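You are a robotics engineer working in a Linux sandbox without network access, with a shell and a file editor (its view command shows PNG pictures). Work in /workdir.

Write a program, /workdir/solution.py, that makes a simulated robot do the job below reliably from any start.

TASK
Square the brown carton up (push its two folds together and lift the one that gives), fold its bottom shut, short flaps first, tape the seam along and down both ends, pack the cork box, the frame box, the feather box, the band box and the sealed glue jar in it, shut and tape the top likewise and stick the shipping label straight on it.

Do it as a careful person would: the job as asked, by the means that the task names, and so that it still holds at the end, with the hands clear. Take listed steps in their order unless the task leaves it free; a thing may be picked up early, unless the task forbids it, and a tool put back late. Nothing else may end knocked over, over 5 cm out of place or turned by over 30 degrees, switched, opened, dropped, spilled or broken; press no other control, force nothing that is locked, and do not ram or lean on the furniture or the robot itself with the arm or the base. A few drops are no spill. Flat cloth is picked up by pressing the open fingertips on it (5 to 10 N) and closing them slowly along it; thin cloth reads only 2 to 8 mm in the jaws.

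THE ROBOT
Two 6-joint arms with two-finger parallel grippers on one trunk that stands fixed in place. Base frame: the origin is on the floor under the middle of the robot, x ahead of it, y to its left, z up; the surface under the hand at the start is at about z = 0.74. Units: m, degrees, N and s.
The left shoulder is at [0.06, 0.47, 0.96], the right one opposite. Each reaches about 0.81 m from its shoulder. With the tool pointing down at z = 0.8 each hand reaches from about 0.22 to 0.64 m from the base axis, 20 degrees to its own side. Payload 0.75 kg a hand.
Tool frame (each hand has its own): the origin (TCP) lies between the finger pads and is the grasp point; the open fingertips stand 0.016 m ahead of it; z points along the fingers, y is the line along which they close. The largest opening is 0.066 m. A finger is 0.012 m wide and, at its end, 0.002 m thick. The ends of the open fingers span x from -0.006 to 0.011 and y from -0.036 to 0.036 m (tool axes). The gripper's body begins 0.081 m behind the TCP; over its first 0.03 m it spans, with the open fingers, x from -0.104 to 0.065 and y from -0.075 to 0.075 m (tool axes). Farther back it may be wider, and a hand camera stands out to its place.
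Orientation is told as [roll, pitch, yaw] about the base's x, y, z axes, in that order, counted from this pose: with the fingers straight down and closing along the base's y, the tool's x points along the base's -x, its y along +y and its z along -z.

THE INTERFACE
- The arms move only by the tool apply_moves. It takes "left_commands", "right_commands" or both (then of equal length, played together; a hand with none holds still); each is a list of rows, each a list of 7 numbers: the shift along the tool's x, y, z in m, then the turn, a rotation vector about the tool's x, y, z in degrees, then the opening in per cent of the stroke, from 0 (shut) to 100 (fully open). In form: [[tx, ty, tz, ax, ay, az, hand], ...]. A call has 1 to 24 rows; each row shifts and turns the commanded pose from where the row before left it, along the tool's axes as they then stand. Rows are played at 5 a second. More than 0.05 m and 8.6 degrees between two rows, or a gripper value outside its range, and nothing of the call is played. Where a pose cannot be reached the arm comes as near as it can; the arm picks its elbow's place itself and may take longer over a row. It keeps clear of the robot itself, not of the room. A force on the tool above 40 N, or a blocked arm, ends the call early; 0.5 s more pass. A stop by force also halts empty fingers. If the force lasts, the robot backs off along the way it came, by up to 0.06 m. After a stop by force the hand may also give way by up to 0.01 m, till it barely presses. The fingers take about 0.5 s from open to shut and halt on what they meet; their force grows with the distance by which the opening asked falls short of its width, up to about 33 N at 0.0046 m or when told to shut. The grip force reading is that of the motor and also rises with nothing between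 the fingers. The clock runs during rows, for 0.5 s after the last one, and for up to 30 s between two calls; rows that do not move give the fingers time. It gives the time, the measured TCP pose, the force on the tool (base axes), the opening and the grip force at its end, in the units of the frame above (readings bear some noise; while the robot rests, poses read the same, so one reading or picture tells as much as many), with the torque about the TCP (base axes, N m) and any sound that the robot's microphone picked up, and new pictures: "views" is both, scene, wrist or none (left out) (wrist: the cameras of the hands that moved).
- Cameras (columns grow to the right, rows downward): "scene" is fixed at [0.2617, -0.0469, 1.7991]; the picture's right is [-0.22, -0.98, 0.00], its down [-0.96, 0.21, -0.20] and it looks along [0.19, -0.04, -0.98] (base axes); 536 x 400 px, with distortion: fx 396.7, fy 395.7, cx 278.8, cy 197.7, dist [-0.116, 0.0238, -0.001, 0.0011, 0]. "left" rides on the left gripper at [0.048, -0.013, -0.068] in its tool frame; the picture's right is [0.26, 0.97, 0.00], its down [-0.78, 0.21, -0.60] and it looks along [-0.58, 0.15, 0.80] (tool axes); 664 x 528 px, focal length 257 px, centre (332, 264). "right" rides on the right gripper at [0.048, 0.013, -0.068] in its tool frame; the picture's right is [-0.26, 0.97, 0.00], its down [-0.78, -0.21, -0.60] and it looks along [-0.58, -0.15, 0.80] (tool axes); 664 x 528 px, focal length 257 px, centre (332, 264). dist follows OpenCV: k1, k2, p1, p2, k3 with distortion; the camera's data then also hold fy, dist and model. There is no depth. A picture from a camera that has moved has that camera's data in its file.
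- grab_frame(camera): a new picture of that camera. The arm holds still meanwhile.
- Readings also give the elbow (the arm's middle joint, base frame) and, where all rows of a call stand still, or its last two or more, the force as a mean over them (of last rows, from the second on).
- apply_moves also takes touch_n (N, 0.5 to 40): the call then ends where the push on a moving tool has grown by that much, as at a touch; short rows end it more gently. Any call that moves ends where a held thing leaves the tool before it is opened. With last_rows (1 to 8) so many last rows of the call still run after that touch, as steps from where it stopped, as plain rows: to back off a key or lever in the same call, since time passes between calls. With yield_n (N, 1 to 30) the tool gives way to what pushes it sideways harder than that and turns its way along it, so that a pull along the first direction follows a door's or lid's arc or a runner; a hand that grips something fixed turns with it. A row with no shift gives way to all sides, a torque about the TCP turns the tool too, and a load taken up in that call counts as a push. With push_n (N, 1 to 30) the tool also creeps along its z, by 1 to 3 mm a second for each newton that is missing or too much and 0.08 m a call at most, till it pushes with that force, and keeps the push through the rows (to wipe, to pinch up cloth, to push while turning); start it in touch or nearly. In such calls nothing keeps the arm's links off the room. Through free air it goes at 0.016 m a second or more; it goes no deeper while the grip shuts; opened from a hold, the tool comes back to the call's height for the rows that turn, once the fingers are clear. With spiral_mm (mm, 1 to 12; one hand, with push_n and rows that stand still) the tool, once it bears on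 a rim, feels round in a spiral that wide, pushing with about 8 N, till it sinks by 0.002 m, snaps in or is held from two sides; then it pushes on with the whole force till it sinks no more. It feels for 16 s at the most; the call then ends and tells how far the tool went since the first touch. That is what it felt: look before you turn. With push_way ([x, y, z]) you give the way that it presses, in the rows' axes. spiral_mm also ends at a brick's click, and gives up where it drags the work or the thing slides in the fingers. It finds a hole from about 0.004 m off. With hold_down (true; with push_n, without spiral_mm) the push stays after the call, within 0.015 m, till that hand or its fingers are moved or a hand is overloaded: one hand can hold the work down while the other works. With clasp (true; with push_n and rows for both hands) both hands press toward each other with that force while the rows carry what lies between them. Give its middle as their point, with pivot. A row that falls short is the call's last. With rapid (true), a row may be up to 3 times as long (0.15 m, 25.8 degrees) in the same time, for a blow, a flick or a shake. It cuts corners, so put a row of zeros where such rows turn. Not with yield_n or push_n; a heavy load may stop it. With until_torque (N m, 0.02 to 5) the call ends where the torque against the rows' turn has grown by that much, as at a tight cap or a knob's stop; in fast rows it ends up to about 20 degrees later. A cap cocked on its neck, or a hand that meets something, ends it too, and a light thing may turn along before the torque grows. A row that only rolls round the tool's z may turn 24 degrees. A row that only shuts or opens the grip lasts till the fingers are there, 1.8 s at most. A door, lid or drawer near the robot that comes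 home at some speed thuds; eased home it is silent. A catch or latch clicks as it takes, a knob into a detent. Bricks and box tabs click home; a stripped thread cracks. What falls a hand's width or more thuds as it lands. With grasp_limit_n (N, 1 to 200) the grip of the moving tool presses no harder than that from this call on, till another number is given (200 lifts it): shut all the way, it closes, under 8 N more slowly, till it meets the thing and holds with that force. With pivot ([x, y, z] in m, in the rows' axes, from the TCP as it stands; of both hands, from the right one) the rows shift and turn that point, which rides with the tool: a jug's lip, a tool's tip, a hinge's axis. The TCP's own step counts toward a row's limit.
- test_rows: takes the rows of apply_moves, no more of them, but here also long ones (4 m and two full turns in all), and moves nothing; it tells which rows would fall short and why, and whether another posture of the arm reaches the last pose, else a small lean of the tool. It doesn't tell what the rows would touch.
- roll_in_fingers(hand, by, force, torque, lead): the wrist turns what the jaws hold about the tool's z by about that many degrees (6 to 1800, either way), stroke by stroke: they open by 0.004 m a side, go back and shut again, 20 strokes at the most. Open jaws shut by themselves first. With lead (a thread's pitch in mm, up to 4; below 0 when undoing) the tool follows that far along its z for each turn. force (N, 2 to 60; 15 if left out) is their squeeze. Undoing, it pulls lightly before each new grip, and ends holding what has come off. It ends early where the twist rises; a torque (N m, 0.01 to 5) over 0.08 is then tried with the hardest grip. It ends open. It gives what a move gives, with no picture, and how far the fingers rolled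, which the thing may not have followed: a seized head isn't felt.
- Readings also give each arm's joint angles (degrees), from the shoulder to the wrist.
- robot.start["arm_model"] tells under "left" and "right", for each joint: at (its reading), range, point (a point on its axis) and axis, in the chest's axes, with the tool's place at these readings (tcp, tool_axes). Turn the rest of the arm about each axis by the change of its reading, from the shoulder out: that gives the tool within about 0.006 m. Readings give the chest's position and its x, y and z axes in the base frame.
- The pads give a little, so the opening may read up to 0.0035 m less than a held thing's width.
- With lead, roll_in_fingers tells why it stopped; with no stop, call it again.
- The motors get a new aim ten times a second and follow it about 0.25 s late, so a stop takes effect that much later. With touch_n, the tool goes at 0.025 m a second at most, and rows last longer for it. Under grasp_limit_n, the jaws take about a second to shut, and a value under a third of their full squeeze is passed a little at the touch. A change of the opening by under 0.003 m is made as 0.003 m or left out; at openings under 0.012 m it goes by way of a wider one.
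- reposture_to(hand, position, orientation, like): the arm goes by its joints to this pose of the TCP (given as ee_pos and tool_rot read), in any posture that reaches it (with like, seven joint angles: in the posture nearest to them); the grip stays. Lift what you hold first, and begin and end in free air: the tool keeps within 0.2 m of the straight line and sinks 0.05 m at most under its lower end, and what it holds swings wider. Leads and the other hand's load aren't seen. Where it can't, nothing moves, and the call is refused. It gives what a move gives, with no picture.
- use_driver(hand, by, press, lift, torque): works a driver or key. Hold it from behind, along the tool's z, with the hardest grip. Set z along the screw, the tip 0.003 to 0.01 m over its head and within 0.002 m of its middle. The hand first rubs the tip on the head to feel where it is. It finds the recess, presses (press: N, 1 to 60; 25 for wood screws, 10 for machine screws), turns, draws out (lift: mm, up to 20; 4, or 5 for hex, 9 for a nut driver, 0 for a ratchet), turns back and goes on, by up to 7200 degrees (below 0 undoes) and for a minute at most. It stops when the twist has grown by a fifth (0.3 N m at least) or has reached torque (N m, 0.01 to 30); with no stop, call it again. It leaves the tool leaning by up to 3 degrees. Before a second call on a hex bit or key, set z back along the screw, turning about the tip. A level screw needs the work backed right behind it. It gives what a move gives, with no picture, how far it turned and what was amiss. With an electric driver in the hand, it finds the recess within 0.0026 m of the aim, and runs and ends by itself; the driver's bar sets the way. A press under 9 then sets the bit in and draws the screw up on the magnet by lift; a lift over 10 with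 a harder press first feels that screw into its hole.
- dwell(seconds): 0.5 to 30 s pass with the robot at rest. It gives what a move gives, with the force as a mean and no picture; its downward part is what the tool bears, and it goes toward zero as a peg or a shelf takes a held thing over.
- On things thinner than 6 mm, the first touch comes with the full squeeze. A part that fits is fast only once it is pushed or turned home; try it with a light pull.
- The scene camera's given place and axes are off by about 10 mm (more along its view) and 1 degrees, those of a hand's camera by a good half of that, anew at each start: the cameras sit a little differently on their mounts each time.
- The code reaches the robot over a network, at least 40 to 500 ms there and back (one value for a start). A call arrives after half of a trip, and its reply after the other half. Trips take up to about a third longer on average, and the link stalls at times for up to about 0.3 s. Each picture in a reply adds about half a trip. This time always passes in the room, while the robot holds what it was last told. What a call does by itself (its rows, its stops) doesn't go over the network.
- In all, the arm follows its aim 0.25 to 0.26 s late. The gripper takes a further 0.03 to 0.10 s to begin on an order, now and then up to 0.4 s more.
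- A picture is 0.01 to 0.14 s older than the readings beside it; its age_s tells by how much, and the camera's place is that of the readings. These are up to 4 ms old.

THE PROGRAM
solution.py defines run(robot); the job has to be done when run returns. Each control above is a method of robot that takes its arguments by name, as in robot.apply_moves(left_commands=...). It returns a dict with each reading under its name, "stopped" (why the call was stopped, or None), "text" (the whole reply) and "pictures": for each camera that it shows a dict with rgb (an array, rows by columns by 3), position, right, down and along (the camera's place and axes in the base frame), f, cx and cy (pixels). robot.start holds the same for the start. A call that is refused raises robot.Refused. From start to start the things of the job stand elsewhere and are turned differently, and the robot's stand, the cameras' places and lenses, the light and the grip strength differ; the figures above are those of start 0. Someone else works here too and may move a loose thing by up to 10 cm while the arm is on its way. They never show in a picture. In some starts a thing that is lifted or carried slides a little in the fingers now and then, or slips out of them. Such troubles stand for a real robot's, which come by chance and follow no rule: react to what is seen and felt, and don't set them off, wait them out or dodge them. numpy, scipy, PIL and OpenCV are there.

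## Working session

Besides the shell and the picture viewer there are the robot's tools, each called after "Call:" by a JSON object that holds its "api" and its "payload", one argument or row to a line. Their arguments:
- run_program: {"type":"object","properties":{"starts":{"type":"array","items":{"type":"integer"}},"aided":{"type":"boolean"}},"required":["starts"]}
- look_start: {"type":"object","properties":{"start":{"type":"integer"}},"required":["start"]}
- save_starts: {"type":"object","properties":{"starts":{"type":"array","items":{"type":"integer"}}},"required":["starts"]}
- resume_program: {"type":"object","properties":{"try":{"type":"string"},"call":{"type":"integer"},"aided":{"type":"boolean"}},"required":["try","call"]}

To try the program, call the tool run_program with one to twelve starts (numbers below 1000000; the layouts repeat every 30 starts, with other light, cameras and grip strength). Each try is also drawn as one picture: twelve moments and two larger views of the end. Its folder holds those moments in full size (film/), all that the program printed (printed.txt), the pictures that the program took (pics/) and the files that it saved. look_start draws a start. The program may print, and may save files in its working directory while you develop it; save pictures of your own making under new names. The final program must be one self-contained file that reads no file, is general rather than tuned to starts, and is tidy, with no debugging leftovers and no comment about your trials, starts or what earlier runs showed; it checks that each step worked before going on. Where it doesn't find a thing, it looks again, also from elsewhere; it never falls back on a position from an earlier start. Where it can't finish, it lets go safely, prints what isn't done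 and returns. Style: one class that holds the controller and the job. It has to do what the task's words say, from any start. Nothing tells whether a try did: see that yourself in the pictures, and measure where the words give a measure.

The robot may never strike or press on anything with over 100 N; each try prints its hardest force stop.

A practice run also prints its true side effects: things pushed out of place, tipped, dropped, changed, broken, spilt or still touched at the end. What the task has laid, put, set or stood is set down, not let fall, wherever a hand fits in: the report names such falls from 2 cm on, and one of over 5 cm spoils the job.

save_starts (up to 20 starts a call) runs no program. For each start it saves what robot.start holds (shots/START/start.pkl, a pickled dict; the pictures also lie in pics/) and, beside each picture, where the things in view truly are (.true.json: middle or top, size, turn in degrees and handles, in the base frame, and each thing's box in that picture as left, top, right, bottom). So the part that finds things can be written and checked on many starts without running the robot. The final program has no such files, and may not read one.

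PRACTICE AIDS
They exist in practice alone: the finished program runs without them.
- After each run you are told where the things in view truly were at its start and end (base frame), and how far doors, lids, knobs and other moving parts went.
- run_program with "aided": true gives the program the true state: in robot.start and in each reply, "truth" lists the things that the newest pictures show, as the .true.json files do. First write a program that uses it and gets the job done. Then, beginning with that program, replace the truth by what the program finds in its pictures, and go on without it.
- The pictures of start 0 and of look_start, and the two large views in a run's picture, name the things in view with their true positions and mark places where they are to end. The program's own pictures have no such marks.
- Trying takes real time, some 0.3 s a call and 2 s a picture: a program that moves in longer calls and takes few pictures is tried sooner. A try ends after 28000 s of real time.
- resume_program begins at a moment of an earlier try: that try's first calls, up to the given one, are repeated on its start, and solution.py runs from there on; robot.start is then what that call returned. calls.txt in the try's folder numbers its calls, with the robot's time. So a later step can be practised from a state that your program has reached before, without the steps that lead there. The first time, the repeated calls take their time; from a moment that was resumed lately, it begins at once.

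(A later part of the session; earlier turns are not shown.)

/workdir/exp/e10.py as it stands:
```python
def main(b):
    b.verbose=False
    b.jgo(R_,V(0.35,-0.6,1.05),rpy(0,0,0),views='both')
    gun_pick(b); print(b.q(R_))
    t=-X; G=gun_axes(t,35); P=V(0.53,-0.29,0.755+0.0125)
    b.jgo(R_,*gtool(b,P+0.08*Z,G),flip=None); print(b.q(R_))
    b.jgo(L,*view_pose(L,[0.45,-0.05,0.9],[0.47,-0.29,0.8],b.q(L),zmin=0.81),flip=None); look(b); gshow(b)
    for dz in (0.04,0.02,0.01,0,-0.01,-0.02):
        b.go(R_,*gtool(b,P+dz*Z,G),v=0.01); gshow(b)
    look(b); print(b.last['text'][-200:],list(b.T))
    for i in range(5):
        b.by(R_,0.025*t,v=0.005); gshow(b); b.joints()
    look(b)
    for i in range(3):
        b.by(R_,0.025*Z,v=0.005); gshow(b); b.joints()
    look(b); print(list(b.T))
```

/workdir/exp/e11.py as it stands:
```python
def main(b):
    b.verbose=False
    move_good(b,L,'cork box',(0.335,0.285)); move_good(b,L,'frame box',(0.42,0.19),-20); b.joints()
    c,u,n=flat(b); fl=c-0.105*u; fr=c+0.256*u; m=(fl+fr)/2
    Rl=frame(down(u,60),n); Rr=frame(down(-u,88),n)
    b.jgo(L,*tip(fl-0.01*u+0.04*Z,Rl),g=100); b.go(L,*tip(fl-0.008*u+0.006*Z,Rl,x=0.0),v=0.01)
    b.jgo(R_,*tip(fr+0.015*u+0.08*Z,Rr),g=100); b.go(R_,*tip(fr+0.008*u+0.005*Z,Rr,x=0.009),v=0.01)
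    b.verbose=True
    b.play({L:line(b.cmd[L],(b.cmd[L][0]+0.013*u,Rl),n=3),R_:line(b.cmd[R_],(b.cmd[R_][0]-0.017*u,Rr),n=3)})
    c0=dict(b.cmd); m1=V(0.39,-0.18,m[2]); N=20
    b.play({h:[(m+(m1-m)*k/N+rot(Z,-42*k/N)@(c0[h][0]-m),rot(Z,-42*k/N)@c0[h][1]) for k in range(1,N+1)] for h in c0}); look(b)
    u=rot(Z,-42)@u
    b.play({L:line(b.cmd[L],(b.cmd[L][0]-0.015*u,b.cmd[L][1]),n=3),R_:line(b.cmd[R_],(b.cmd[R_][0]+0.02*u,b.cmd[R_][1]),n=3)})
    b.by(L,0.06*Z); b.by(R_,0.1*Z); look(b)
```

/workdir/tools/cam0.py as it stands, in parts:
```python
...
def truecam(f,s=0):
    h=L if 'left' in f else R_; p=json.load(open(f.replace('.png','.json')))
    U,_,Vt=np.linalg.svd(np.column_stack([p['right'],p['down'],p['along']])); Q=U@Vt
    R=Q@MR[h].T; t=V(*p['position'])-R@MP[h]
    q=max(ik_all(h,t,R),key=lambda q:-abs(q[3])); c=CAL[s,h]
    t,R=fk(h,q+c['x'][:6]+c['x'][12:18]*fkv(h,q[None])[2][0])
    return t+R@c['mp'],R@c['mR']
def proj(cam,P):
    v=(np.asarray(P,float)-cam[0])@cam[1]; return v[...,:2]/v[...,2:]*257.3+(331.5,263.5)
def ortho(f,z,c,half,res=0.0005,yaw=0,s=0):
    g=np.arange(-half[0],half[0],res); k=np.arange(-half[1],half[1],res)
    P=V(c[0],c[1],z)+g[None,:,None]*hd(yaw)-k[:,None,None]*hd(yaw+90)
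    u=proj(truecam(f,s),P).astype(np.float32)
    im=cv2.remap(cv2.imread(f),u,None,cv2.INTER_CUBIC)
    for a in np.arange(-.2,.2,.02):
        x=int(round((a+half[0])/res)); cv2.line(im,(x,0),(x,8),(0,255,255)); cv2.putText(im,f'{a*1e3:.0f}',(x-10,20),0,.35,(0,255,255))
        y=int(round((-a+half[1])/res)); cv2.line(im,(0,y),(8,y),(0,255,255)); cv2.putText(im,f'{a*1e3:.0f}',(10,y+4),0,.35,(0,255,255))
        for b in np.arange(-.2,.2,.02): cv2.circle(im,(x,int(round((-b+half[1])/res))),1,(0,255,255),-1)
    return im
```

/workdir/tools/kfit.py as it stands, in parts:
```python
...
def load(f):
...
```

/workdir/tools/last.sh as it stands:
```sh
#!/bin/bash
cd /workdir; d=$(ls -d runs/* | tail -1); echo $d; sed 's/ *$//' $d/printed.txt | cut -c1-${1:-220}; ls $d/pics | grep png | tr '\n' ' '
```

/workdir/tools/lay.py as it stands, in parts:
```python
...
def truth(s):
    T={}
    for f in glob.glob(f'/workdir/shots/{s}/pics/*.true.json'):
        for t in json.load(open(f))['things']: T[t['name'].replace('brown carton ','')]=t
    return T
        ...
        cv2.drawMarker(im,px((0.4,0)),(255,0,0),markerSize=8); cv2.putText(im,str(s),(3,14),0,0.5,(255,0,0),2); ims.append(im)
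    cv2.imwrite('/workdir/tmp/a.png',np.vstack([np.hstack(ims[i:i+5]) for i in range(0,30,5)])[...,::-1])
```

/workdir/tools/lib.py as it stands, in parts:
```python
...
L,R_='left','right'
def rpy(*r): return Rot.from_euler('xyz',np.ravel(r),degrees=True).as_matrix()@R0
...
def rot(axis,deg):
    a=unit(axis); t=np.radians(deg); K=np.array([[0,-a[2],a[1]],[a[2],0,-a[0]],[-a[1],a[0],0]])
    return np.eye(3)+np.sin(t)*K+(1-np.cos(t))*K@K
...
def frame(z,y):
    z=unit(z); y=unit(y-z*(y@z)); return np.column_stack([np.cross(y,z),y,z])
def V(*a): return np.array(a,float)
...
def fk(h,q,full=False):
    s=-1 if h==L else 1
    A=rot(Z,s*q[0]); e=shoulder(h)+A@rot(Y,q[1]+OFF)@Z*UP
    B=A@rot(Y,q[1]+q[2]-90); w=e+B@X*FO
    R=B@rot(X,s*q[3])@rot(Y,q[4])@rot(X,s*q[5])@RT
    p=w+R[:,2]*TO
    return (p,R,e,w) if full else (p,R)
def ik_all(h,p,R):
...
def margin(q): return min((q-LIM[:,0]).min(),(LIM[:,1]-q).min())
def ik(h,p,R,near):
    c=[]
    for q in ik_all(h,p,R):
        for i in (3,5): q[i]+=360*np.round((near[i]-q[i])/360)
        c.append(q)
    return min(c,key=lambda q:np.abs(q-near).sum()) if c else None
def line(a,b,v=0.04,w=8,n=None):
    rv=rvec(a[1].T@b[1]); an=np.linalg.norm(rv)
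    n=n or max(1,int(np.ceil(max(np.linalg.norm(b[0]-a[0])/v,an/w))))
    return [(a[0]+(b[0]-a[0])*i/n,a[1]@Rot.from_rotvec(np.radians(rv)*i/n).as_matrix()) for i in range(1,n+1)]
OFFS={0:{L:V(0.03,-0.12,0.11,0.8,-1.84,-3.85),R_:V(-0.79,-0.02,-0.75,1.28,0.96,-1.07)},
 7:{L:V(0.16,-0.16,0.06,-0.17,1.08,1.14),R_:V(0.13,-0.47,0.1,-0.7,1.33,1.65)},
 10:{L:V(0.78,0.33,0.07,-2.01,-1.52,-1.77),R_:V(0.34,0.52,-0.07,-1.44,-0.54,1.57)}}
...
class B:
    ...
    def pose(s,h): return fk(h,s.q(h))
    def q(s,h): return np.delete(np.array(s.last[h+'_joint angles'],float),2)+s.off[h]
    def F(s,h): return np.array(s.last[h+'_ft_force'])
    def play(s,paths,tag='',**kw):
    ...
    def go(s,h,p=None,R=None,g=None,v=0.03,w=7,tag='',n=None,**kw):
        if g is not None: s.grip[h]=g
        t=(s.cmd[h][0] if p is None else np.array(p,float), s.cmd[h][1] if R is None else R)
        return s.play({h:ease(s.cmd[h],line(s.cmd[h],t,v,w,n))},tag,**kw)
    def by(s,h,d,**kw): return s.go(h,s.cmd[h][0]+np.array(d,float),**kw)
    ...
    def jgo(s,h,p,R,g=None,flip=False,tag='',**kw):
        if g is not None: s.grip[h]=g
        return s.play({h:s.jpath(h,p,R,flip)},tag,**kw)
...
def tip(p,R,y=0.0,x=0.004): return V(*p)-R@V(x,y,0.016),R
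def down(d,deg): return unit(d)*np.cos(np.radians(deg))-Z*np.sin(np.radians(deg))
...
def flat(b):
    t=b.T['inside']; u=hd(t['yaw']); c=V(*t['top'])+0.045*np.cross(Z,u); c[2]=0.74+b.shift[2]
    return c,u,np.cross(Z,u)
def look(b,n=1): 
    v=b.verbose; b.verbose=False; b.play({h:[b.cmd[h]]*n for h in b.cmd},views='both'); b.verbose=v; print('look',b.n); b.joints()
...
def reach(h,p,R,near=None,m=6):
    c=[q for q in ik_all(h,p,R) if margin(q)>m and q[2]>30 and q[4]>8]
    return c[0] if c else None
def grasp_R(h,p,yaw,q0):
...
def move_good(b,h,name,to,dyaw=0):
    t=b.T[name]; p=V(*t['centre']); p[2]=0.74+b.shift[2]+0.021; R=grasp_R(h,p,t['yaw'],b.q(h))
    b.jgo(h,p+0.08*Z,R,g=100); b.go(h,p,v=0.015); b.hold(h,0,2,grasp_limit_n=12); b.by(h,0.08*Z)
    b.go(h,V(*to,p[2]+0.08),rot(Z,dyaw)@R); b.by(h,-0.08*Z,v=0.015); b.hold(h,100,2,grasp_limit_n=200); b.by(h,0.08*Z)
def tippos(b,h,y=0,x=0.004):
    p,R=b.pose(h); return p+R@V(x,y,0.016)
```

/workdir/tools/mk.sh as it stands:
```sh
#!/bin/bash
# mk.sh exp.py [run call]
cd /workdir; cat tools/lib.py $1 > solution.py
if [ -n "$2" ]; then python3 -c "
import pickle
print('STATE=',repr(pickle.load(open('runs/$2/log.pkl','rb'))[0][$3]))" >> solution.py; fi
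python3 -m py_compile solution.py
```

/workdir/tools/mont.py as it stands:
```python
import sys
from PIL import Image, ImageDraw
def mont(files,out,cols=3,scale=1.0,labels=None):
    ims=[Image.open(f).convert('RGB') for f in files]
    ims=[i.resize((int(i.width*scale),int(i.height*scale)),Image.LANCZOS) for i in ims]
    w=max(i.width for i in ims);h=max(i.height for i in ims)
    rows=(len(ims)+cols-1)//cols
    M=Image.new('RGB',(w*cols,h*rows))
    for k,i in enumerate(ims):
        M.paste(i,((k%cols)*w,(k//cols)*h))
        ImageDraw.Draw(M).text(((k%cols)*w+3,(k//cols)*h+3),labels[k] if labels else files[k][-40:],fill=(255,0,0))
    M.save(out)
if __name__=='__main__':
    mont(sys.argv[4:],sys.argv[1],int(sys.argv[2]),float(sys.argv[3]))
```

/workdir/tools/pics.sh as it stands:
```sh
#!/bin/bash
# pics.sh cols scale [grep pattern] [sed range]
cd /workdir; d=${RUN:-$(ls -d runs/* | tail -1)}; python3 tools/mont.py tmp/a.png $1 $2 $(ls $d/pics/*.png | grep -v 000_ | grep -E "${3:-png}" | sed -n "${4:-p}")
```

```bash
cd /workdir && python3 -c "
import pickle
log,h=pickle.load(open('runs/018_start0/log.pkl','rb'))
for n,t,r,c in h: print(n,r['time_s'],r['left_ft_force'],r['left_ee_pos'],r['left_grip_width'],r['left_gripper_force'],r['text'].split('\n')[0][:150])
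print(h[-1][2].keys())
"; cat runs/018_start0/calls.txt | head -20
```

```text
1 2.0 [-5.0, 8.5, 0.7] [0.3301, 0.035, 0.8435] 0.0659 0.2 time_s: 2.0
2 4.2 [-0.3, 0.3, 2.3] [0.3294, 0.0341, 0.7632] 0.0659 0.1 time_s: 4.2
3 9.3 [0.6, -0.4, 2.2] [0.3294, 0.0342, 0.7629] 0.0004 0.2 time_s: 9.3
4 11.1 [0.1, -0.2, -4.3] [0.3293, 0.0357, 0.8407] 0.0004 0.0 time_s: 11.1
5 14.0 [6.8, -5.6, -1.8] [0.3325, 0.2898, 0.8452] 0.0004 0.0 time_s: 14.0
6 16.2 [2.1, -1.6, 2.5] [0.3318, 0.2885, 0.7639] 0.0004 0.1 time_s: 16.2
7 17.6 [0.6, -1.0, 2.2] [0.3318, 0.2886, 0.7638] 0.0659 0.1 time_s: 17.6
8 19.3 [-2.2, 0.4, -4.7] [0.3313, 0.29, 0.8438] 0.0659 0.1 time_s: 19.3
9 22.4 [-10.5, 12.4, -1.9] [0.4506, 0.0359, 0.8426] 0.0659 0.2 time_s: 22.4
10 24.6 [-0.5, 1.2, 0.8] [0.4506, 0.0361, 0.7611] 0.0659 0.0 time_s: 24.6
11 27.3 [-6.0, 7.8, 2.3] [0.45, 0.0362, 0.7587] 0.0413 9.1 time_s: 27.3
12 29.1 [-1.3, 2.7, -4.0] [0.4497, 0.0359, 0.8377] 0.041 9.3 time_s: 29.1
13 31.4 [6.6, -6.7, -2.3] [0.4176, 0.1947, 0.8412] 0.041 9.7 time_s: 31.4
14 34.3 [-1.9, 2.7, 4.8] [0.4186, 0.1947, 0.7644] 0.0359 9.7 time_s: 34.3
dict_keys(['stopped', 'text', 'time_s', 'left_ee_pos', 'left_tool_rot', 'left_ft_force', 'left_moment', 'left_grip_width', 'left_gripper_force', 'left_joint angles', 'left_elbow', 'right_ee_pos', 'right_tool_rot', 'right_ft_force', 'right_moment', 'right_grip_width', 'right_gripper_force', 'right_joint angles', 'right_elbow', "left joints allow a turn about the tool's z of", 'chest position', 'chest axes', 'stopped in row 8 (left hand)', 'truth'])
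1 2.0 s apply_moves
2 4.2 s apply_moves
3 9.3 s apply_moves
4 11.1 s apply_moves
5 14.0 s apply_moves
6 16.2 s apply_moves
7 17.6 s apply_moves
8 19.3 s apply_moves
9 22.4 s apply_moves
10 24.6 s apply_moves
11 27.3 s apply_moves
12 29.1 s apply_moves
13 31.4 s apply_moves
14 34.3 s apply_moves
```

View /workdir/runs/018_start0/film.png

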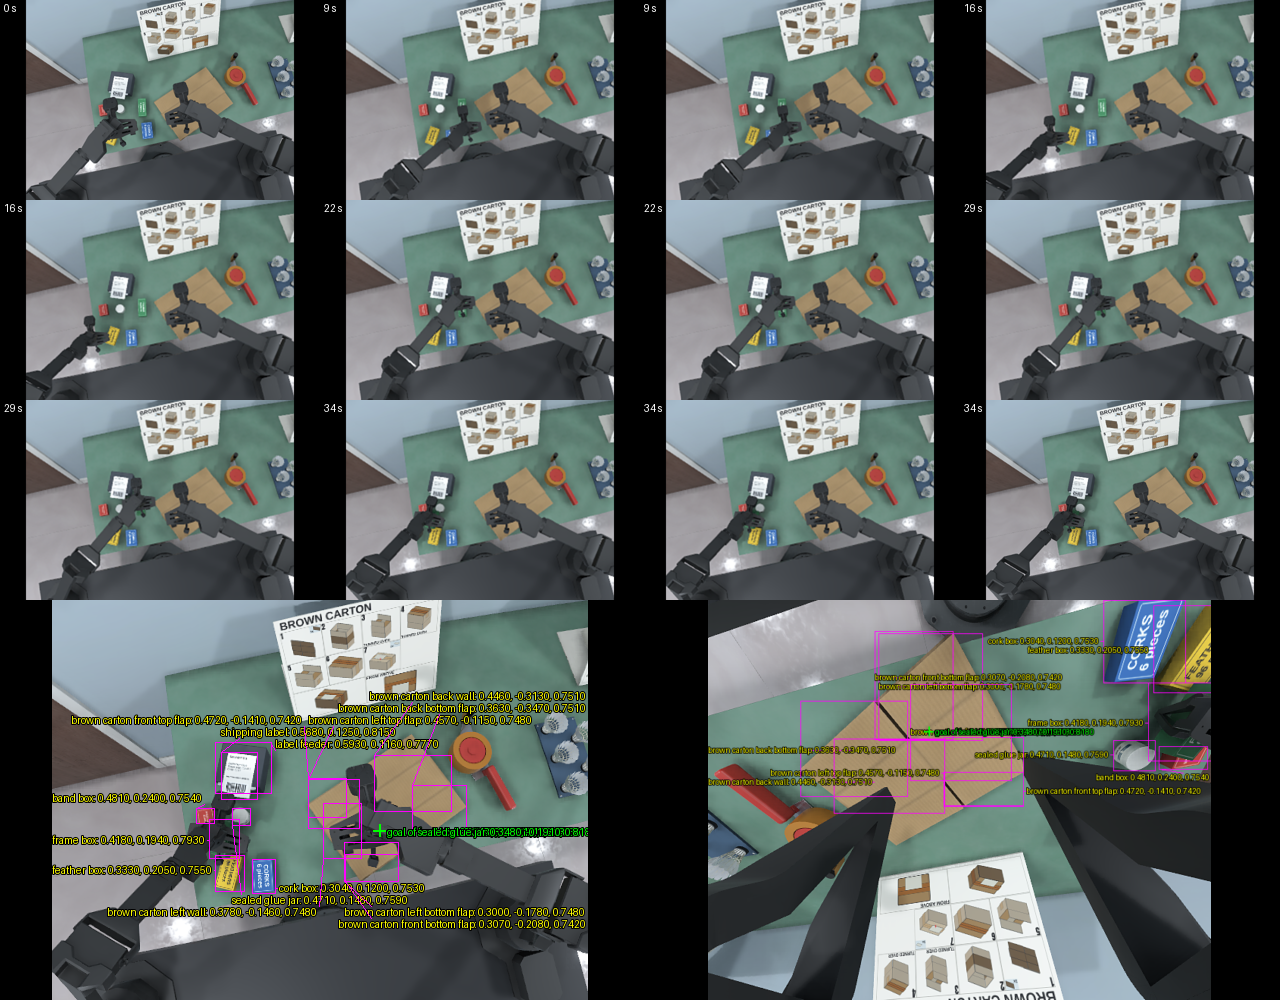

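```bash
cd /workdir && python3 - <<'E'
s=open('tools/lib.py').read()
s=s.replace("""    t=b.T[name]; p=V(*t['centre']); p[2]=0.74+b.shift[2]+0.021; R=grasp_R(h,p,t['yaw'],b.q(h))
    b.jgo(h,p+0.08*Z,R,g=100); b.go""","""    p0=None
    for i in range(3):
        t=b.T[name]; p=V(*t['centre']); p[2]=0.74+b.shift[2]+0.021
        if p0 is not None and np.linalg.norm(p-p0)<0.003: break
        R=grasp_R(h,p,t['yaw'],b.q(h)); b.jgo(h,p+0.06*Z,R,g=100,views='wrist'); p0=p
    b.go""")
open('tools/lib.py','w').write(s)
s=open('exp/e11.py').read()
s=s.replace("move_good(b,L,'cork box',(0.335,0.285)); move_good(b,L,'frame box',(0.42,0.19),-20)","move_good(b,L,'cork box',(0.32,0.125),-15); move_good(b,L,'frame box',(0.40,0.29))")
open('exp/e11.py','w').write(s)
E
tools/mk.sh exp/e11.py
```

```text
(no output)
```

Call:
{"api": "run_program", "payload": {
  "starts": [0],
  "aided": true
}}

```text
start 0: the program ran to its end; ended at 55 s after 27 calls; force stops 0; side effects: none; picture: runs/019_start0/film.png
truly, at the start (base frame, m): brown carton middle [0.39, -0.174, 0.742], turned -68.0 degrees; cork box middle [0.325, 0.031, 0.753], turned 174.0 degrees; brown carton inside top [0.348, -0.191, 0.818], turned -68.0 degrees; frame box middle [0.448, 0.032, 0.76], turned 171.0 degrees; feather box middle [0.336, 0.216, 0.755], turned 150.0 degrees; band box middle [0.481, 0.24, 0.754], turned 179.0 degrees; sealed glue jar middle [0.467, 0.149, 0.759], turned -27.0 degrees; shipping label middle [0.568, 0.125, 0.815], turned -110.0 degrees; brown carton left bottom flap middle [0.3, -0.178, 0.748], turned to 0.0 degrees (shut 90.0, open 0.0); brown carton left wall middle [0.378, -0.146, 0.748], turned to 2.0 degrees (shut 90.0, open 0.0); brown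 carton front bottom flap middle [0.307, -0.208, 0.742], turned to 0.0 degrees (shut 90.0, open 0.0); brown carton left top flap middle [0.457, -0.115, 0.748], turned to 0.0 degrees (shut 90.0, open 0.0); brown carton front top flap middle [0.472, -0.141, 0.742], turned to 0.0 degrees (shut 90.0, open 0.0); brown carton back bottom flap middle [0.363, -0.347, 0.751], turned to 0.0 degrees (shut 90.0, open 0.0); brown carton back wall middle [0.446, -0.313, 0.751], turned to 178.0 degrees (shut 90.0, open 0.0); label feeder middle [0.593, 0.116, 0.777], turned -110.0 degrees
truly, at the end (base frame, m): brown carton middle [0.415, -0.1, 0.742], turned -109.0 degrees; cork box middle [0.315, 0.128, 0.753], turned 159.0 degrees; brown carton inside top [0.373, -0.085, 0.818], turned -109.0 degrees; frame box middle [0.393, 0.291, 0.76], turned 172.0 degrees; feather box middle [0.336, 0.216, 0.755], turned 150.0 degrees; band box middle [0.481, 0.24, 0.754], turned 179.0 degrees; sealed glue jar middle [0.467, 0.149, 0.759], turned -27.0 degrees; shipping label middle [0.568, 0.125, 0.815], turned -110.0 degrees; brown carton left wall middle [0.424, -0.071, 0.748], turned to 2.0 degrees (shut 90.0, open 0.0); brown carton left bottom flap middle [0.344, -0.044, 0.748], turned to 0.0 degrees (shut 90.0, open 0.0); brown carton left top flap middle [0.505, -0.099, 0.748], turned to 0.0 degrees (shut 90.0, open 0.0); brown carton front top flap middle [0.499, -0.129, 0.742], turned to 0.1 degrees (shut 90.0, open 0.0); brown carton front bottom flap middle [0.331, -0.071, 0.742], turned to 0.0 degrees (shut 90.0, open 0.0); brown carton back wall middle [0.366, -0.242, 0.751], turned to 178.0 degrees (shut 90.0, open 0.0); label feeder middle [0.593, 0.116, 0.777], turned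 -110.0 degrees; brown carton back bottom flap middle [0.282, -0.213, 0.751], turned to 0.0 degrees (shut 90.0, open 0.0)
truly, parts that move: brown carton left bottom flap turns from 90 (shut) to 0 (open) degrees: 0 at the start, 0 to 0 on the way, 0 at the end; brown carton left wall turns from 90 (shut) to 0 (open) degrees: 2 at the start, 2 to 2 on the way, 2 at the end; brown carton front bottom flap turns from 90 (shut) to 0 (open) degrees: 0 at the start, 0 to 0 on the way, 0 at the end; brown carton left top flap turns from 90 (shut) to 0 (open) degrees: 0 at the start, 0 to 0 on the way, 0 at the end; brown carton front top flap turns from 90 (shut) to 0 (open) degrees: 0 at the start, 0 to 0.1 on the way, 0.1 at the end; brown carton back bottom flap turns from 90 (shut) to 0 (open) degrees: 0 at the start, 0 to 0 on the way, 0 at the end; brown carton back wall turns from 90 (shut) to 0 (open) degrees: 178 at the start, 178 to 178 on the way, 178 at the end; brown carton back top flap turns from 90 (shut) to 0 (open) degrees: 0 at the start, 0 to 0 on the way, 0 at the end
```

```bash
cd /workdir && tools/last.sh 200; tools/pics.sh 2 1 scene
```

```text
runs/019_start0
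   J bw=178 lw=2 insid 353,-194,820 y-68 t
#21  l p 353,-73,763 e -1,3,1 r 0.9,-0.2,-0.3 F -12,22,10 g 65.9 q 61,51,73,7,28,-13
#21  r p 492,-422,761 e 1,-7,-2 r 0.1,-0.4,-0.5 F 11,-7,-4 g 65.9 q 5,35,100,3,46,72
#22  l p 455,-4,765 e 2,4,3 r 0.4,-0.5,0.2 F -10,12,5 g 65.9 q 42,62,49,32,61,-82
#22  r p 327,-351,763 e -1,-1,1 r 0.2,0.2,-0.2 F 5,-2,-5 g 65.9 q 23,18,134,4,27,130
look 23
   J bw=178 lw=2 insid 378,-88,821 y-109 t
#24  l p 457,6,760 e -1,-1,-2 r 0.2,-0.3,-0.4 F 12,-9,-3 g 65.9 q 41,62,51,32,60,-84
#24  r p 323,-365,765 e 2,4,2 r 0.5,-0.5,0.5 F 6,3,-4 g 65.9 q 21,16,137,4,25,126
#25  l p 456,7,816 e -2,1,-6 r 0.8,0.3,-0.1 F -0,1,-4 g 65.9 q 41,56,51,30,66,-80
#26  r p 320,-367,865 e -1,1,2 r 0.8,-0.5,0.2 F -0,-0,-6 g 65.9 q 20,-2,134,3,47,128
look 27
   J bw=178 lw=2 insid 378,-88,820 y-109 t

000_left.png 000_right.png 000_scene.png 001_left.png 011_left.png 030_left.png 030_right.png 030_scene.png 034_left.png 034_right.png 034_scene.png 
```

```bash
cd /workdir && cat > exp/e12.py <<'E'
def main(b):
    b.verbose=False
    for zl,zr in ((0.003,0.009),(0.003,0.006),(0.005,0.011)):
        c,u,n=flat(b)
        fl=c-0.105*u; fr=c+0.256*u
        Rl=frame(down(u,52),-Z); Rr=frame(down(-u,60),Z)
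        if not reach(L,*tip(fl,Rl)): Rl=Rl@rot(Z,180)
        Rr=frame(down(rot(Z,35)@-u,50),Z)
        b.jgo(L,*tip(fl-0.01*u+0.04*Z,Rl),g=0); b.go(L,*tip(fl-0.008*u+zl*Z,Rl),v=0.01)
        b.jgo(R_,*tip(fr+0.015*u+0.05*Z,Rr),g=0); b.go(R_,*tip(fr+0.012*u+zr*Z,Rr),v=0.01)
        print(b.q(L),b.q(R_))
        def step(dl,du,dz=0):
            b.play({L:line(b.cmd[L],(b.cmd[L][0]+dl*u,Rl),n=3),R_:line(b.cmd[R_],(b.cmd[R_][0]-du*u+dz*Z,Rr),n=3)})
            tp=lambda h:tippos(b,h)
            print(b.n,'F %.0f %.0f'%(b.F(L)@u,b.F(R_)@u),'z %.1f %.1f'%(tp(L)[2]*1e3-742,tp(R_)[2]*1e3-742),'d %.1f'%(np.linalg.norm(tp(R_)-tp(L))*1e3),'ang',b.T['left wall']['now'],b.T['inside']['top'][2])
        step(0.007,0.008)
        for i in range(2): step(0.007,0.01)
        step(0,0,0.004);step(0,0,0.004);step(0,0.003,0.01);step(0,0.003,0.01)
        if b.T['left wall']['now']>3:
            look(b); return
        step(0,0,-0.028);step(-0.022,-0.035)
        b.by(L,0.03*Z); b.by(R_,0.03*Z); print()
E
tools/mk.sh exp/e12.py 019_start0 27; tail -2 runs/019_start0/calls.txt
```

```text
26 53.7 s apply_moves
27 54.6 s apply_moves
```

Call:
{"api": "resume_program", "payload": {
  "try": "019_start0",
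  "call": 27,
  "aided": true
}}

```text
start 0: the program ran to its end; ended at 55 s after 0 calls; force stops 0; side effects: none; picture: runs/020_start0/film.png
truly, at the start (base frame, m): brown carton middle [0.39, -0.174, 0.742], turned -68.0 degrees; cork box middle [0.325, 0.031, 0.753], turned 174.0 degrees; brown carton inside top [0.348, -0.191, 0.818], turned -68.0 degrees; frame box middle [0.448, 0.032, 0.76], turned 171.0 degrees; feather box middle [0.336, 0.216, 0.755], turned 150.0 degrees; band box middle [0.481, 0.24, 0.754], turned 179.0 degrees; sealed glue jar middle [0.467, 0.149, 0.759], turned -27.0 degrees; shipping label middle [0.568, 0.125, 0.815], turned -110.0 degrees; brown carton left bottom flap middle [0.3, -0.178, 0.748], turned to 0.0 degrees (shut 90.0, open 0.0); brown carton left wall middle [0.378, -0.146, 0.748], turned to 2.0 degrees (shut 90.0, open 0.0); brown carton front bottom flap middle [0.307, -0.208, 0.742], turned to 0.0 degrees (shut 90.0, open 0.0); brown carton left top flap middle [0.457, -0.115, 0.748], turned to 0.0 degrees (shut 90.0, open 0.0); brown carton front top flap middle [0.472, -0.141, 0.742], turned to 0.0 degrees (shut 90.0, open 0.0); brown carton back bottom flap middle [0.363, -0.347, 0.751], turned to 0.0 degrees (shut 90.0, open 0.0); brown carton back wall middle [0.446, -0.313, 0.751], turned to 178.0 degrees (shut 90.0, open 0.0); label feeder middle [0.593, 0.116, 0.777], turned -110.0 degrees
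truly, at the end (base frame, m): brown carton middle [0.415, -0.1, 0.742], turned -109.0 degrees; cork box middle [0.315, 0.128, 0.753], turned 159.0 degrees; brown carton inside top [0.373, -0.085, 0.818], turned -109.0 degrees; frame box middle [0.393, 0.291, 0.76], turned 172.0 degrees; feather box middle [0.336, 0.216, 0.755], turned 150.0 degrees; band box middle [0.481, 0.24, 0.754], turned 179.0 degrees; sealed glue jar middle [0.467, 0.149, 0.759], turned -27.0 degrees; shipping label middle [0.568, 0.125, 0.815], turned -110.0 degrees; brown carton left wall middle [0.424, -0.071, 0.748], turned to 2.0 degrees (shut 90.0, open 0.0); brown carton left bottom flap middle [0.344, -0.044, 0.748], turned to 0.0 degrees (shut 90.0, open 0.0); brown carton left top flap middle [0.505, -0.099, 0.748], turned to 0.0 degrees (shut 90.0, open 0.0); brown carton front top flap middle [0.499, -0.129, 0.742], turned to 0.1 degrees (shut 90.0, open 0.0); brown carton front bottom flap middle [0.331, -0.071, 0.742], turned to 0.0 degrees (shut 90.0, open 0.0); brown carton back wall middle [0.366, -0.242, 0.751], turned to 178.0 degrees (shut 90.0, open 0.0); label feeder middle [0.593, 0.116, 0.777], turned -110.0 degrees; brown carton back bottom flap middle [0.282, -0.213, 0.751], turned to 0.0 degrees (shut 90.0, open 0.0)
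truly, parts that move: brown carton left bottom flap turns from 90 (shut) to 0 (open) degrees: 0 at the start, 0 to 0 on the way, 0 at the end; brown carton left wall turns from 90 (shut) to 0 (open) degrees: 2 at the start, 2 to 2 on the way, 2 at the end; brown carton front bottom flap turns from 90 (shut) to 0 (open) degrees: 0 at the start, 0 to 0 on the way, 0 at the end; brown carton left top flap turns from 90 (shut) to 0 (open) degrees: 0 at the start, 0 to 0 on the way, 0 at the end; brown carton front top flap turns from 90 (shut) to 0 (open) degrees: 0 at the start, 0 to 0.1 on the way, 0.1 at the end; brown carton back bottom flap turns from 90 (shut) to 0 (open) degrees: 0 at the start, 0 to 0 on the way, 0 at the end; brown carton back wall turns from 90 (shut) to 0 (open) degrees: 178 at the start, 178 to 178 on the way, 178 at the end; brown carton back top flap turns from 90 (shut) to 0 (open) degrees: 0 at the start, 0 to 0 on the way, 0 at the end
```

```bash
cd /workdir && tools/last.sh 200
```

```text
runs/020_start0
ERR ValueError('The truth value of an array with more than one element is ambiguous. Use a.any() or a.all()') [158, 247]

036_left.png 036_right.png 036_scene.png 
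```

```bash
cd /workdir && cat > tools/dry.py <<'E'
import sys,pickle,io,contextlib,os,copy
sys.path.insert(0,'/workdir'); import solution as S, numpy as np
run,call=(sys.argv[1],int(sys.argv[2])) if len(sys.argv)>2 else (None,0)
class Fake:
    class Refused(Exception): pass
    def __init__(s):
        if run: s.start=dict([r for n,t,r,c in pickle.load(open(f'/workdir/runs/{run}/log.pkl','rb'))[1] if n<=call][-1]); s.start['truth']=[]
        else:
            k=getattr(S,'START',0); s.start=pickle.load(open(f'/workdir/shots/{k}/start.pkl','rb')); sys.path.insert(0,'/workdir/tools'); import lay
            s.start['truth']=list(lay.truth(k).values())+[{'name':'red tape gun','centre':[.476,-.519,.769],'yaw':13.,'tilt':0,'handles':[[.389,-.557,.769]]}]
        s.cur=dict(s.start); s.cur['truth']=[]
        s.pose=pickle.loads(S.STATE)['raw'] if run else {h:(np.array(s.cur[h+'_ee_pos']),S.rpy(s.cur[h+'_tool_rot'])) for h in ('left','right')}
    def apply_moves(s,**k):
        s.cur=dict(s.cur)
        for h in s.pose:
            for r in k.get(h+'_commands',[]):
                p,R=s.pose[h]; s.pose[h]=p,R=p+R@r[:3],R@S.Rot.from_rotvec(np.radians(r[3:6])).as_matrix()
                q=S.ik(h,p,R,np.delete(s.cur[h+'_joint angles'],2)); s.cur[h+'_joint angles']=np.insert(q,2,0)
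        s.cur['stopped']=None
        return s.cur
    def grab_frame(s,camera): return {'pictures':{camera:{'rgb':None}}}
os.chdir('/workdir/tmp'); f=io.StringIO()
with contextlib.redirect_stdout(f): S.run(Fake())
for l in f.getvalue().split('\n'):
    if l.startswith('ERR') or os.environ.get('V'): print('DRY',l.rstrip()[:250])
E
echo 'python3 tools/dry.py $2 $3' >> tools/mk.sh
sed -i 's/if not reach(L,\*tip(fl,Rl)):/if reach(L,*tip(fl,Rl)) is None:/' exp/e12.py; V=1 tools/mk.sh exp/e12.py 019_start0 27 | head -3;  tools/mk.sh exp/e12.py 019_start0 27
```

```text
DRY [37.7257 62.0633 54.7984 43.2979 57.5952 -3.742 ] [ -2.9663  29.9984 127.4053  50.6689  51.0707 -62.0538]
DRY 32 F 1 0 z -0.7 5.1 d 364.2 ang 2.0 0.82
DRY 33 F 1 0 z -0.8 5.1 d 347.4 ang 2.0 0.82
```

Call:
{"api": "resume_program", "payload": {
  "try": "019_start0",
  "call": 27,
  "aided": true
}}

```text
start 0: the program ran to its end; ended at 122 s after 45 calls; force stops 0; side effects: order label is still touched; picture: runs/021_start0/film.png
truly, at the start (base frame, m): brown carton middle [0.39, -0.174, 0.742], turned -68.0 degrees; cork box middle [0.325, 0.031, 0.753], turned 174.0 degrees; brown carton inside top [0.348, -0.191, 0.818], turned -68.0 degrees; frame box middle [0.448, 0.032, 0.76], turned 171.0 degrees; feather box middle [0.336, 0.216, 0.755], turned 150.0 degrees; band box middle [0.481, 0.24, 0.754], turned 179.0 degrees; sealed glue jar middle [0.467, 0.149, 0.759], turned -27.0 degrees; shipping label middle [0.568, 0.125, 0.815], turned -110.0 degrees; brown carton left bottom flap middle [0.3, -0.178, 0.748], turned to 0.0 degrees (shut 90.0, open 0.0); brown carton left wall middle [0.378, -0.146, 0.748], turned to 2.0 degrees (shut 90.0, open 0.0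); brown carton front bottom flap middle [0.307, -0.208, 0.742], turned to 0.0 degrees (shut 90.0, open 0.0); brown carton left top flap middle [0.457, -0.115, 0.748], turned to 0.0 degrees (shut 90.0, open 0.0); brown carton front top flap middle [0.472, -0.141, 0.742], turned to 0.0 degrees (shut 90.0, open 0.0); brown carton back bottom flap middle [0.363, -0.347, 0.751], turned to 0.0 degrees (shut 90.0, open 0.0); brown carton back wall middle [0.446, -0.313, 0.751], turned to 178.0 degrees (shut 90.0, open 0.0); label feeder middle [0.593, 0.116, 0.777], turned -110.0 degrees
truly, at the end (base frame, m): brown carton middle [0.429, -0.052, 0.742], turned -107.0 degrees; cork box middle [0.315, 0.131, 0.753], turned 163.0 degrees; brown carton inside top [0.387, -0.039, 0.818], turned -107.0 degrees; frame box middle [0.393, 0.291, 0.76], turned 172.0 degrees; feather box middle [0.336, 0.216, 0.755], turned 150.0 degrees; band box middle [0.481, 0.24, 0.754], turned 179.0 degrees; sealed glue jar middle [0.466, 0.148, 0.759], turned -27.0 degrees; shipping label middle [0.574, 0.124, 0.835], turned -110.0 degrees; brown carton left wall middle [0.438, -0.023, 0.748], turned to 2.0 degrees (shut 90.0, open 0.0); brown carton left top flap middle [0.519, -0.048, 0.748], turned to 0.0 degrees (shut 90.0, open 0.0); brown carton left bottom flap middle [0.357, 0.002, 0.748], turned to 0.0 degrees (shut 90.0, open 0.0); brown carton right wall middle [0.377, -0.224, 0.744], turned to 2.0 degrees (shut 90.0, open 0.0); brown carton front top flap middle [0.514, -0.078, 0.742], turned to 0.1 degrees (shut 90.0, open 0.0); brown carton front bottom flap middle [0.344, -0.026, 0.742], turned to 0.0 degrees (shut 90.0, open 0.0); label feeder middle [0.593, 0.116, 0.777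], turned -110.0 degrees; brown carton back wall middle [0.386, -0.195, 0.751], turned to 178.0 degrees (shut 90.0, open 0.0)
truly, parts that move: brown carton left bottom flap turns from 90 (shut) to 0 (open) degrees: 0 at the start, 0 to 0 on the way, 0 at the end; brown carton left wall turns from 90 (shut) to 0 (open) degrees: 2 at the start, 2 to 2 on the way, 2 at the end; brown carton front bottom flap turns from 90 (shut) to 0 (open) degrees: 0 at the start, 0 to 0 on the way, 0 at the end; brown carton left top flap turns from 90 (shut) to 0 (open) degrees: 0 at the start, 0 to 0 on the way, 0 at the end; brown carton front top flap turns from 90 (shut) to 0 (open) degrees: 0 at the start, 0 to 0.1 on the way, 0.1 at the end; brown carton back bottom flap turns from 90 (shut) to 0 (open) degrees: 0 at the start, 0 to 0 on the way, 0 at the end; brown carton back wall turns from 90 (shut) to 0 (open) degrees: 178 at the start, 178 to 178 on the way, 178 at the end; brown carton back top flap turns from 90 (shut) to 0 (open) degrees: 0 at the start, 0 to 0 on the way, 0 at the end
```

```bash
cd /workdir && tools/last.sh 200
```

```text
runs/021_start0
[38.33 58.58 54.41 43.7  58.16 -1.05] [ -2.89  29.48 127.75  51.48  51.76 -62.37]
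32 F -1 3 z 7.0 8.4 d 356.6 ang 2.0 0.821
33 F -7 8 z 7.3 8.9 d 350.5 ang 2.0 0.82
34 F -7 7 z 7.5 8.6 d 337.5 ang 2.0 0.82
35 F -7 3 z 8.0 13.4 d 335.6 ang 2.0 0.822
36 F -9 1 z 8.2 17.5 d 335.2 ang 2.0 0.823
37 F -9 4 z 8.8 26.3 d 335.9 ang 2.0 0.825
38 F -11 7 z 9.5 34.9 d 335.5 ang 2.0 0.828
39 F -7 8 z 8.3 8.8 d 331.0 ang 2.0 0.821
40 F 6 -2 z 7.4 9.9 d 372.8 ang 2.0 0.82

[34.43 56.08 62.01 45.3  56.66 -9.65] [  3.51  31.58 123.55  53.58  51.36 -58.67]
47 F -6 3 z 28.2 5.2 d 363.9 ang 2.0 0.82
48 F -8 3 z 26.5 5.9 d 352.1 ang 2.0 0.82
49 F -12 3 z 26.2 6.0 d 341.9 ang 2.0 0.821
50 F -10 -1 z 26.7 11.6 d 339.4 ang 2.0 0.82
51 F -11 -3 z 26.7 14.8 d 339.4 ang 2.0 0.82
52 F -11 -1 z 26.7 24.0 d 337.5 ang 2.0 0.82
53 F -10 1 z 26.7 34.7 d 335.0 ang 2.0 0.82
54 F -11 6 z 26.7 9.0 d 334.7 ang 2.0 0.824
55 F 4 -4 z 25.0 8.9 d 369.2 ang 2.0 0.824

[35.13 57.78 61.31 44.5  56.66 -7.05] [  1.81  30.38 124.65  52.38  51.96 -58.87]
62 F -5 2 z 11.8 11.4 d 364.9 ang 2.0 0.82
63 F -3 3 z 10.6 10.6 d 347.6 ang 2.0 0.82
64 F -5 3 z 11.4 11.3 d 331.4 ang 2.0 0.82
65 F -5 -3 z 10.9 16.0 d 330.1 ang 2.0 0.82
66 F -6 -3 z 10.9 19.7 d 330.7 ang 2.0 0.82
67 F -6 -0 z 10.9 29.3 d 329.6 ang 2.0 0.82
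68 F -4 1 z 10.9 39.3 d 326.3 ang 2.0 0.82
69 F -5 4 z 10.9 11.9 d 324.4 ang 2.0 0.822
70 F 5 -1 z 11.9 11.4 d 375.1 ang 2.0 0.82


037_left.png 037_right.png 037_scene.png 
```

```bash
cd /workdir && cat exp/e3.py; ls runs/007_start0; RUN=runs/007_start0 tools/pics.sh 3 0.7 '0(1|2|3)._left'
```

```text
def run(robot):
    b=B(robot); b.verbose=False; data=[]
    def keep(h): data.append((h,b.last,b.cmd[h]))
    b.jgo(R_,[0.4,-0.25,1.15],rpy(0,-80,20)); b.jgo(L,[0.4,0.25,1.15],rpy(0,-80,-20))
    for g in (100,70,40,0):
        b.play({h:[(*b.cmd[h],g)]*4 for h in (L,R_)},views='wrist'); keep(L); keep(R_)
    b.play({h:[(*b.cmd[h],100)]*2 for h in (L,R_)})
    # left looks at right hand
    b.jgo(R_,[0.45,-0.08,0.95],rpy(0,0,0))
    b.jgo(L,*view_pose(L,[0.45,0.17,1.03],[0.45,-0.08,1.03],b.q(L),zmin=0.86))
    for yaw,g in ((0,100),(45,100),(90,100),(90,0),(135,0),(180,0),(-45,0),(-90,0),(-90,100)):
        b.jgo(R_,[0.45,-0.08,0.95],rpy(0,0,yaw),g=g); b.play({L:[b.cmd[L]]*2},views='wrist'); keep(L)
    b.jgo(L,[0.3,0.55,1.05],rpy(0,0,0))
    tg=[0.615,-0.525,0.77]
    b.jgo(R_,[0.45,-0.5,1.0],rpy(0,0,0))
    for c in ([0.6,-0.525,0.90],[0.53,-0.5,0.95],[0.44,-0.53,0.95],[0.6,-0.6,0.87],[0.56,-0.61,0.86],[0.61,-0.45,0.87],[0.66,-0.56,0.88]):
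        t=view_pose(R_,c,tg if c[2]<0.93 else [c[0],c[1],0.77],b.q(R_),zmin=0.825)
        if not t: print('no',c); continue
        b.jgo(R_,t[0]+0.1*Z,t[1]); b.go(R_,*t); b.go(R_,views='wrist'); keep(R_); b.by(R_,0.1*Z)
    pickle.dump(data,open('data.pkl','wb'))
calls.txt
data.pkl
film
film.png
pics
printed.txt
solution.py
```

```bash
cd /workdir && cat > tmp/h.py <<'E'
import sys; sys.path.insert(0,'tools')
from cam0 import *
D=pickle.load(open('runs/007_start0/data.pkl','rb'))[8:17]
fs=[f'runs/007_start0/pics/{n:03d}_left.png' for n in (14,17,19,22,24,27,31,33,36)]
ims=[]
for i,ax in ((0,0),(2,1),(3,1)):
    r=D[i][1]; q=np.delete(np.array(r['right_joint angles']),2)+OFFS[0][R_]; p,R=fk(R_,q)
    res=0.0005; g=np.arange(-.13,.13,res); k=np.arange(-.26,.04,res)
    P=p+g[None,:,None]*R[:,ax]+k[:,None,None]*R[:,2]
    im=cv2.remap(cv2.imread(fs[i]),proj(truecam(fs[i]),P).astype('f4'),None,cv2.INTER_CUBIC); im=(255*(im/255)**0.6).astype('u1')
    for a in np.arange(-.26,.14,.02):
        x=int(round((a+.13)/res)); y=int(round((a+.26)/res)); cv2.putText(im,f'{a*1e3:.0f}',(x-10,12),0,.35,(0,0,255)); cv2.putText(im,f'{a*1e3:.0f}',(0,y+4),0,.35,(0,0,255))
        for b in np.arange(-.26,.04,.02): cv2.circle(im,(x,int(round((b+.26)/res))),1,(0,0,255),-1)
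    ims.append(im)
cv2.imwrite('tmp/a.png',np.hstack(ims))
E
python3 tmp/h.py
```

```text
(no output)
```

View /workdir/tmp/a.png

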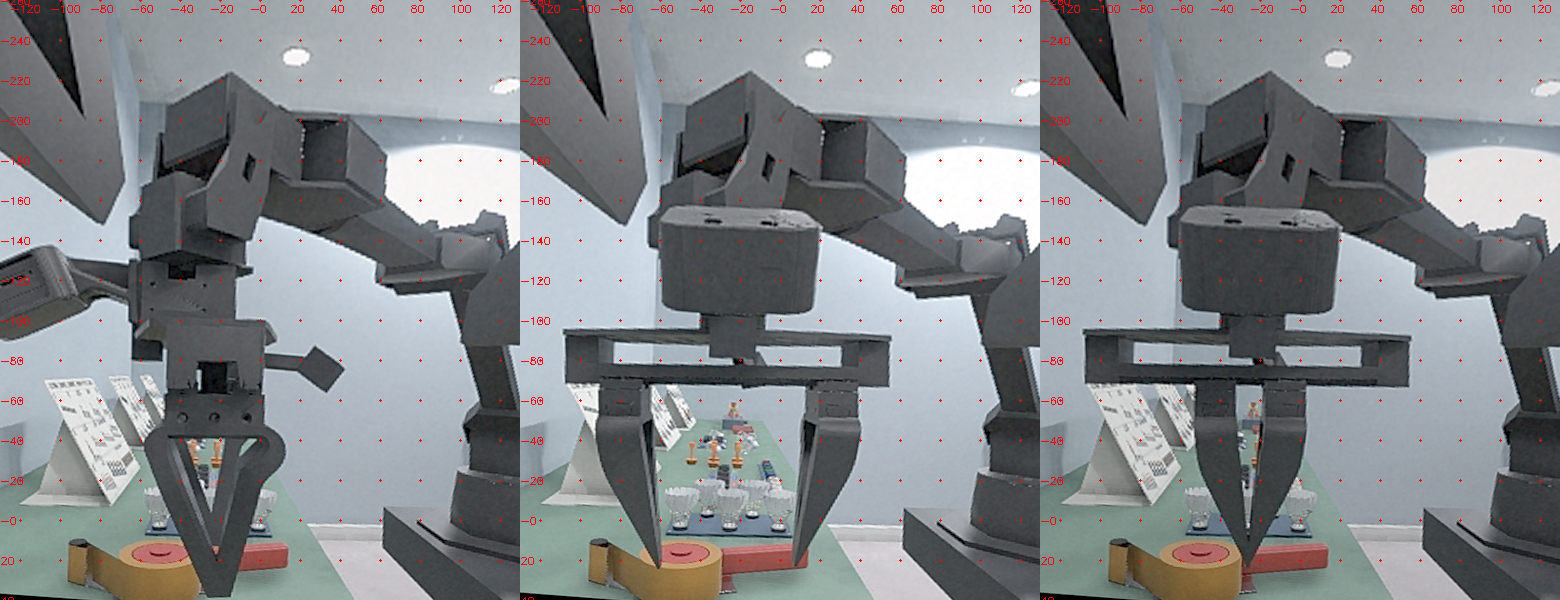

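```bash
cd /workdir && cat >> tools/lib.py <<'E'
def hand_spheres(g):
    o=0.033*g/100; S=[]
    for s in (1,-1):
        for d,r,xs in ((.012,.004,(.0,.009)),(.025,.007,(-.001,.011)),(.04,.01,(-.003,.015)),(.06,.013,(-.008,.02)),(.08,.013,(-.006,.01))):
            S+=[(x,s*(o+r),.016-d,r) for x in xs]
    S+=[(x,y,-.092,.016) for y in np.linspace(-.062,.062,7) for x in (-.01,.01)]
    S+=[(.055,0,-.082,.022),(-.05,0,-.13,.018)]+[(x,y,z,.02) for x,z in((-.1,-.115),(-.08,-.128),(-.105,-.135)) for y in (-.008,.008)]
    S+=[(-.008,0,z,.036) for z in (-.125,-.16,-.2)]
    return np.array(S)
def spheres(h,q,g):
    p,R,e,w=fk(h,q,True); S=hand_spheres(g)
    return np.vstack([np.c_[p+S[:,:3]@R.T,S[:,3]],np.c_[np.linspace(w,e,8),np.full(8,.04)]])
def sdist(S,box):
    c,R,half=box; d=np.abs((S[:,:3]-c)@R)-half
    return (np.linalg.norm(np.maximum(d,0),axis=1)+np.minimum(d.max(1),0)-S[:,3]).min()
GOODS=['cork box','frame box','feather box','band box','sealed glue jar']
def things(b,skip=()):
    O={k:(V(*t['centre']),rot(Z,t['yaw']),V(*t['size'])/2) for k,t in b.T.items() if k in GOODS+['label feeder','shipping label','red tape gun'] and k not in skip}
    O['base']=(V(0,0,0.78),np.eye(3),V(.17,.6,.05)); O['leaflet']=(V(.82,-.25,.87),np.eye(3),V(.1,.2,.14))
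    return O
def clear(h,q,g,O,zt=0.742):
    S=spheres(h,q,g); d={k:sdist(S,o) for k,o in O.items()}; d['table']=(S[20:,2]-S[20:,3]).min()-zt
    k=min(d,key=d.get); return round(d[k],3),k
def chk(b,h,p,R,g,O=None):
    O=O or things(b)
    return [(q.round(),clear(h,q,g,O)) for q in ik_all(h,p,R) if margin(q)>2]
E
cat > exp/e12.py <<'E'
def main(b):
    b.verbose=False
    for zl,zr in ((0.003,0.009),(0.003,0.006),(0.005,0.011)):
        c,u,n=flat(b)
        fl=c-0.105*u-0.03*n; fr=c+0.256*u-0.03*n
        Rl=frame(down(u,54),Z)
        Rr=frame(down(rot(Z,35)@-u,50),Z)
        print(chk(b,L,*tip(fl,Rl),0),chk(b,R_,*tip(fr,Rr),0))
        b.jgo(L,*tip(fl-0.01*u+0.06*Z,Rl),g=0); b.go(L,*tip(fl-0.008*u+zl*Z,Rl),v=0.01)
        b.jgo(R_,*tip(fr+0.015*u+0.05*Z,Rr),g=0); b.go(R_,*tip(fr+0.012*u+zr*Z,Rr),v=0.01)
        def step(dl,du,dz=0):
            b.play({L:line(b.cmd[L],(b.cmd[L][0]+dl*u,Rl),n=3),R_:line(b.cmd[R_],(b.cmd[R_][0]-du*u+dz*Z,Rr),n=3)})
            tp=lambda h:tippos(b,h)
            print(b.n,'F %.0f %.0f'%(b.F(L)@u,b.F(R_)@u),'z %.1f %.1f'%(tp(L)[2]*1e3-742,tp(R_)[2]*1e3-742),'d %.1f'%(np.linalg.norm(tp(R_)-tp(L))*1e3),'ang',b.T['left wall']['now'],b.T['inside']['top'][2])
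        step(0.007,0.008)
        for i in range(2): step(0.01,0.008)
        step(0,0,0.004);step(0,0,0.004);step(0,0.003,0.01);step(0,0.003,0.01)
        if b.T['left wall']['now']>3:
            look(b); return
        step(0,0,-0.028);step(-0.027,-0.03)
        b.by(L,0.03*Z); b.by(R_,0.03*Z); print()
E
V=1 tools/mk.sh exp/e12.py 019_start0 27 | head -1;  tools/mk.sh exp/e12.py 019_start0 27
```

```text
DRY [(array([  40.,   55.,   69., -135.,  -51.,   -6.]), (np.float64(0.0), 'sealed glue jar'))] [(array([  1.,  29., 133.,  57.,  47., -66.]), (np.float64(0.025), 'red tape gun')), (array([   1.,   29.,  133., -123.,  -47.,  114.]), (np.float64(0.025), '
DRY ERR RuntimeError('no ik left [0.4286 0.0263 0.8149] [array([ 39.274 ,  47.4963,  70.8151,  41.8473,  55.7366, 177.7834]), array([  39.274 ,   47.4963,   70.8151, -138.1527,  -55.7366,   -2.2166])]') [158, 275, 140, 133]
```

```bash
cd /workdir && cat > exp/e13.py <<'E'
def main(b):
    b.verbose=False
    c,u,n=flat(b)
    fl=c-0.105*u; fr=c+0.256*u
    P=fl+0.125*u-0.1225*n
    Rl=frame(down(n,36),Z)
    Rr=frame(down(-u,85),-n)
    print(chk(b,L,*tip(P+0.004*Z,Rl,y=-0.033),100),chk(b,R_,*tip(fr,Rr),100))
    b.by(L,0.08*Z)
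    b.jgo(L,*tip(P-0.015*n+0.1*Z,Rl,y=-0.033),g=100,flip=None); b.go(L,*tip(P-0.012*n+0.008*Z,Rl,y=-0.033),v=0.01)
    b.by(L,0.017*n,v=0.004); look(b); print(tippos(b,L,-0.033)-P)
    b.by(L,-0.02*Z,v=0.004); look(b); print(tippos(b,L,-0.033)-P,b.F(L))
    Q=fr-0.01*n
    b.jgo(R_,*tip(Q+0.015*u+0.05*Z,Rr),g=100); b.go(R_,*tip(Q+0.008*u+0.004*Z,Rr,x=0),v=0.01)
    H=Q-0.151*u+0.0035*Z
    for a in (2,4,8,15,25,40,55,70):
        r=0.143; d=u*np.cos(np.radians(a))+Z*np.sin(np.radians(a))
        b.go(R_,*tip(H+r*d-0.005*Z,Rr,x=0),v=0.008)
        print(b.n,a,'FL',b.F(L),'FR',b.F(R_),'ang',b.T['left wall']['now'],b.T['inside']['top'])
        if a in(15,70): look(b)
E
V=1 tools/mk.sh exp/e13.py 019_start0 27 | head -1;  tools/mk.sh exp/e13.py 019_start0 27
```

```text
DRY [(array([ 80.,  54.,  74., -73.,  48.,  22.]), (np.float64(-0.005), 'base')), (array([  80.,   54.,   74.,  107.,  -48., -158.]), (np.float64(-0.005), 'base'))] [(array([ 22.,  19., 133.,   9.,  24., -57.]), (np.float64(0.071), 'table')), (array([  2
```

```bash
cd /workdir && sed -i 's/Rl=frame(down(n,36),Z)/Rl=frame(down(rot(Z,-8)@n,41),Z)/' exp/e13.py; V=1 tools/mk.sh exp/e13.py 019_start0 27 | head -1 | cut -c1-100;  tools/mk.sh exp/e13.py 019_start0 27
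```

```text
DRY [(array([ 77.,  51.,  78., -71.,  38.,  14.]), (np.float64(0.002), 'base')), (array([  77.,   51
```

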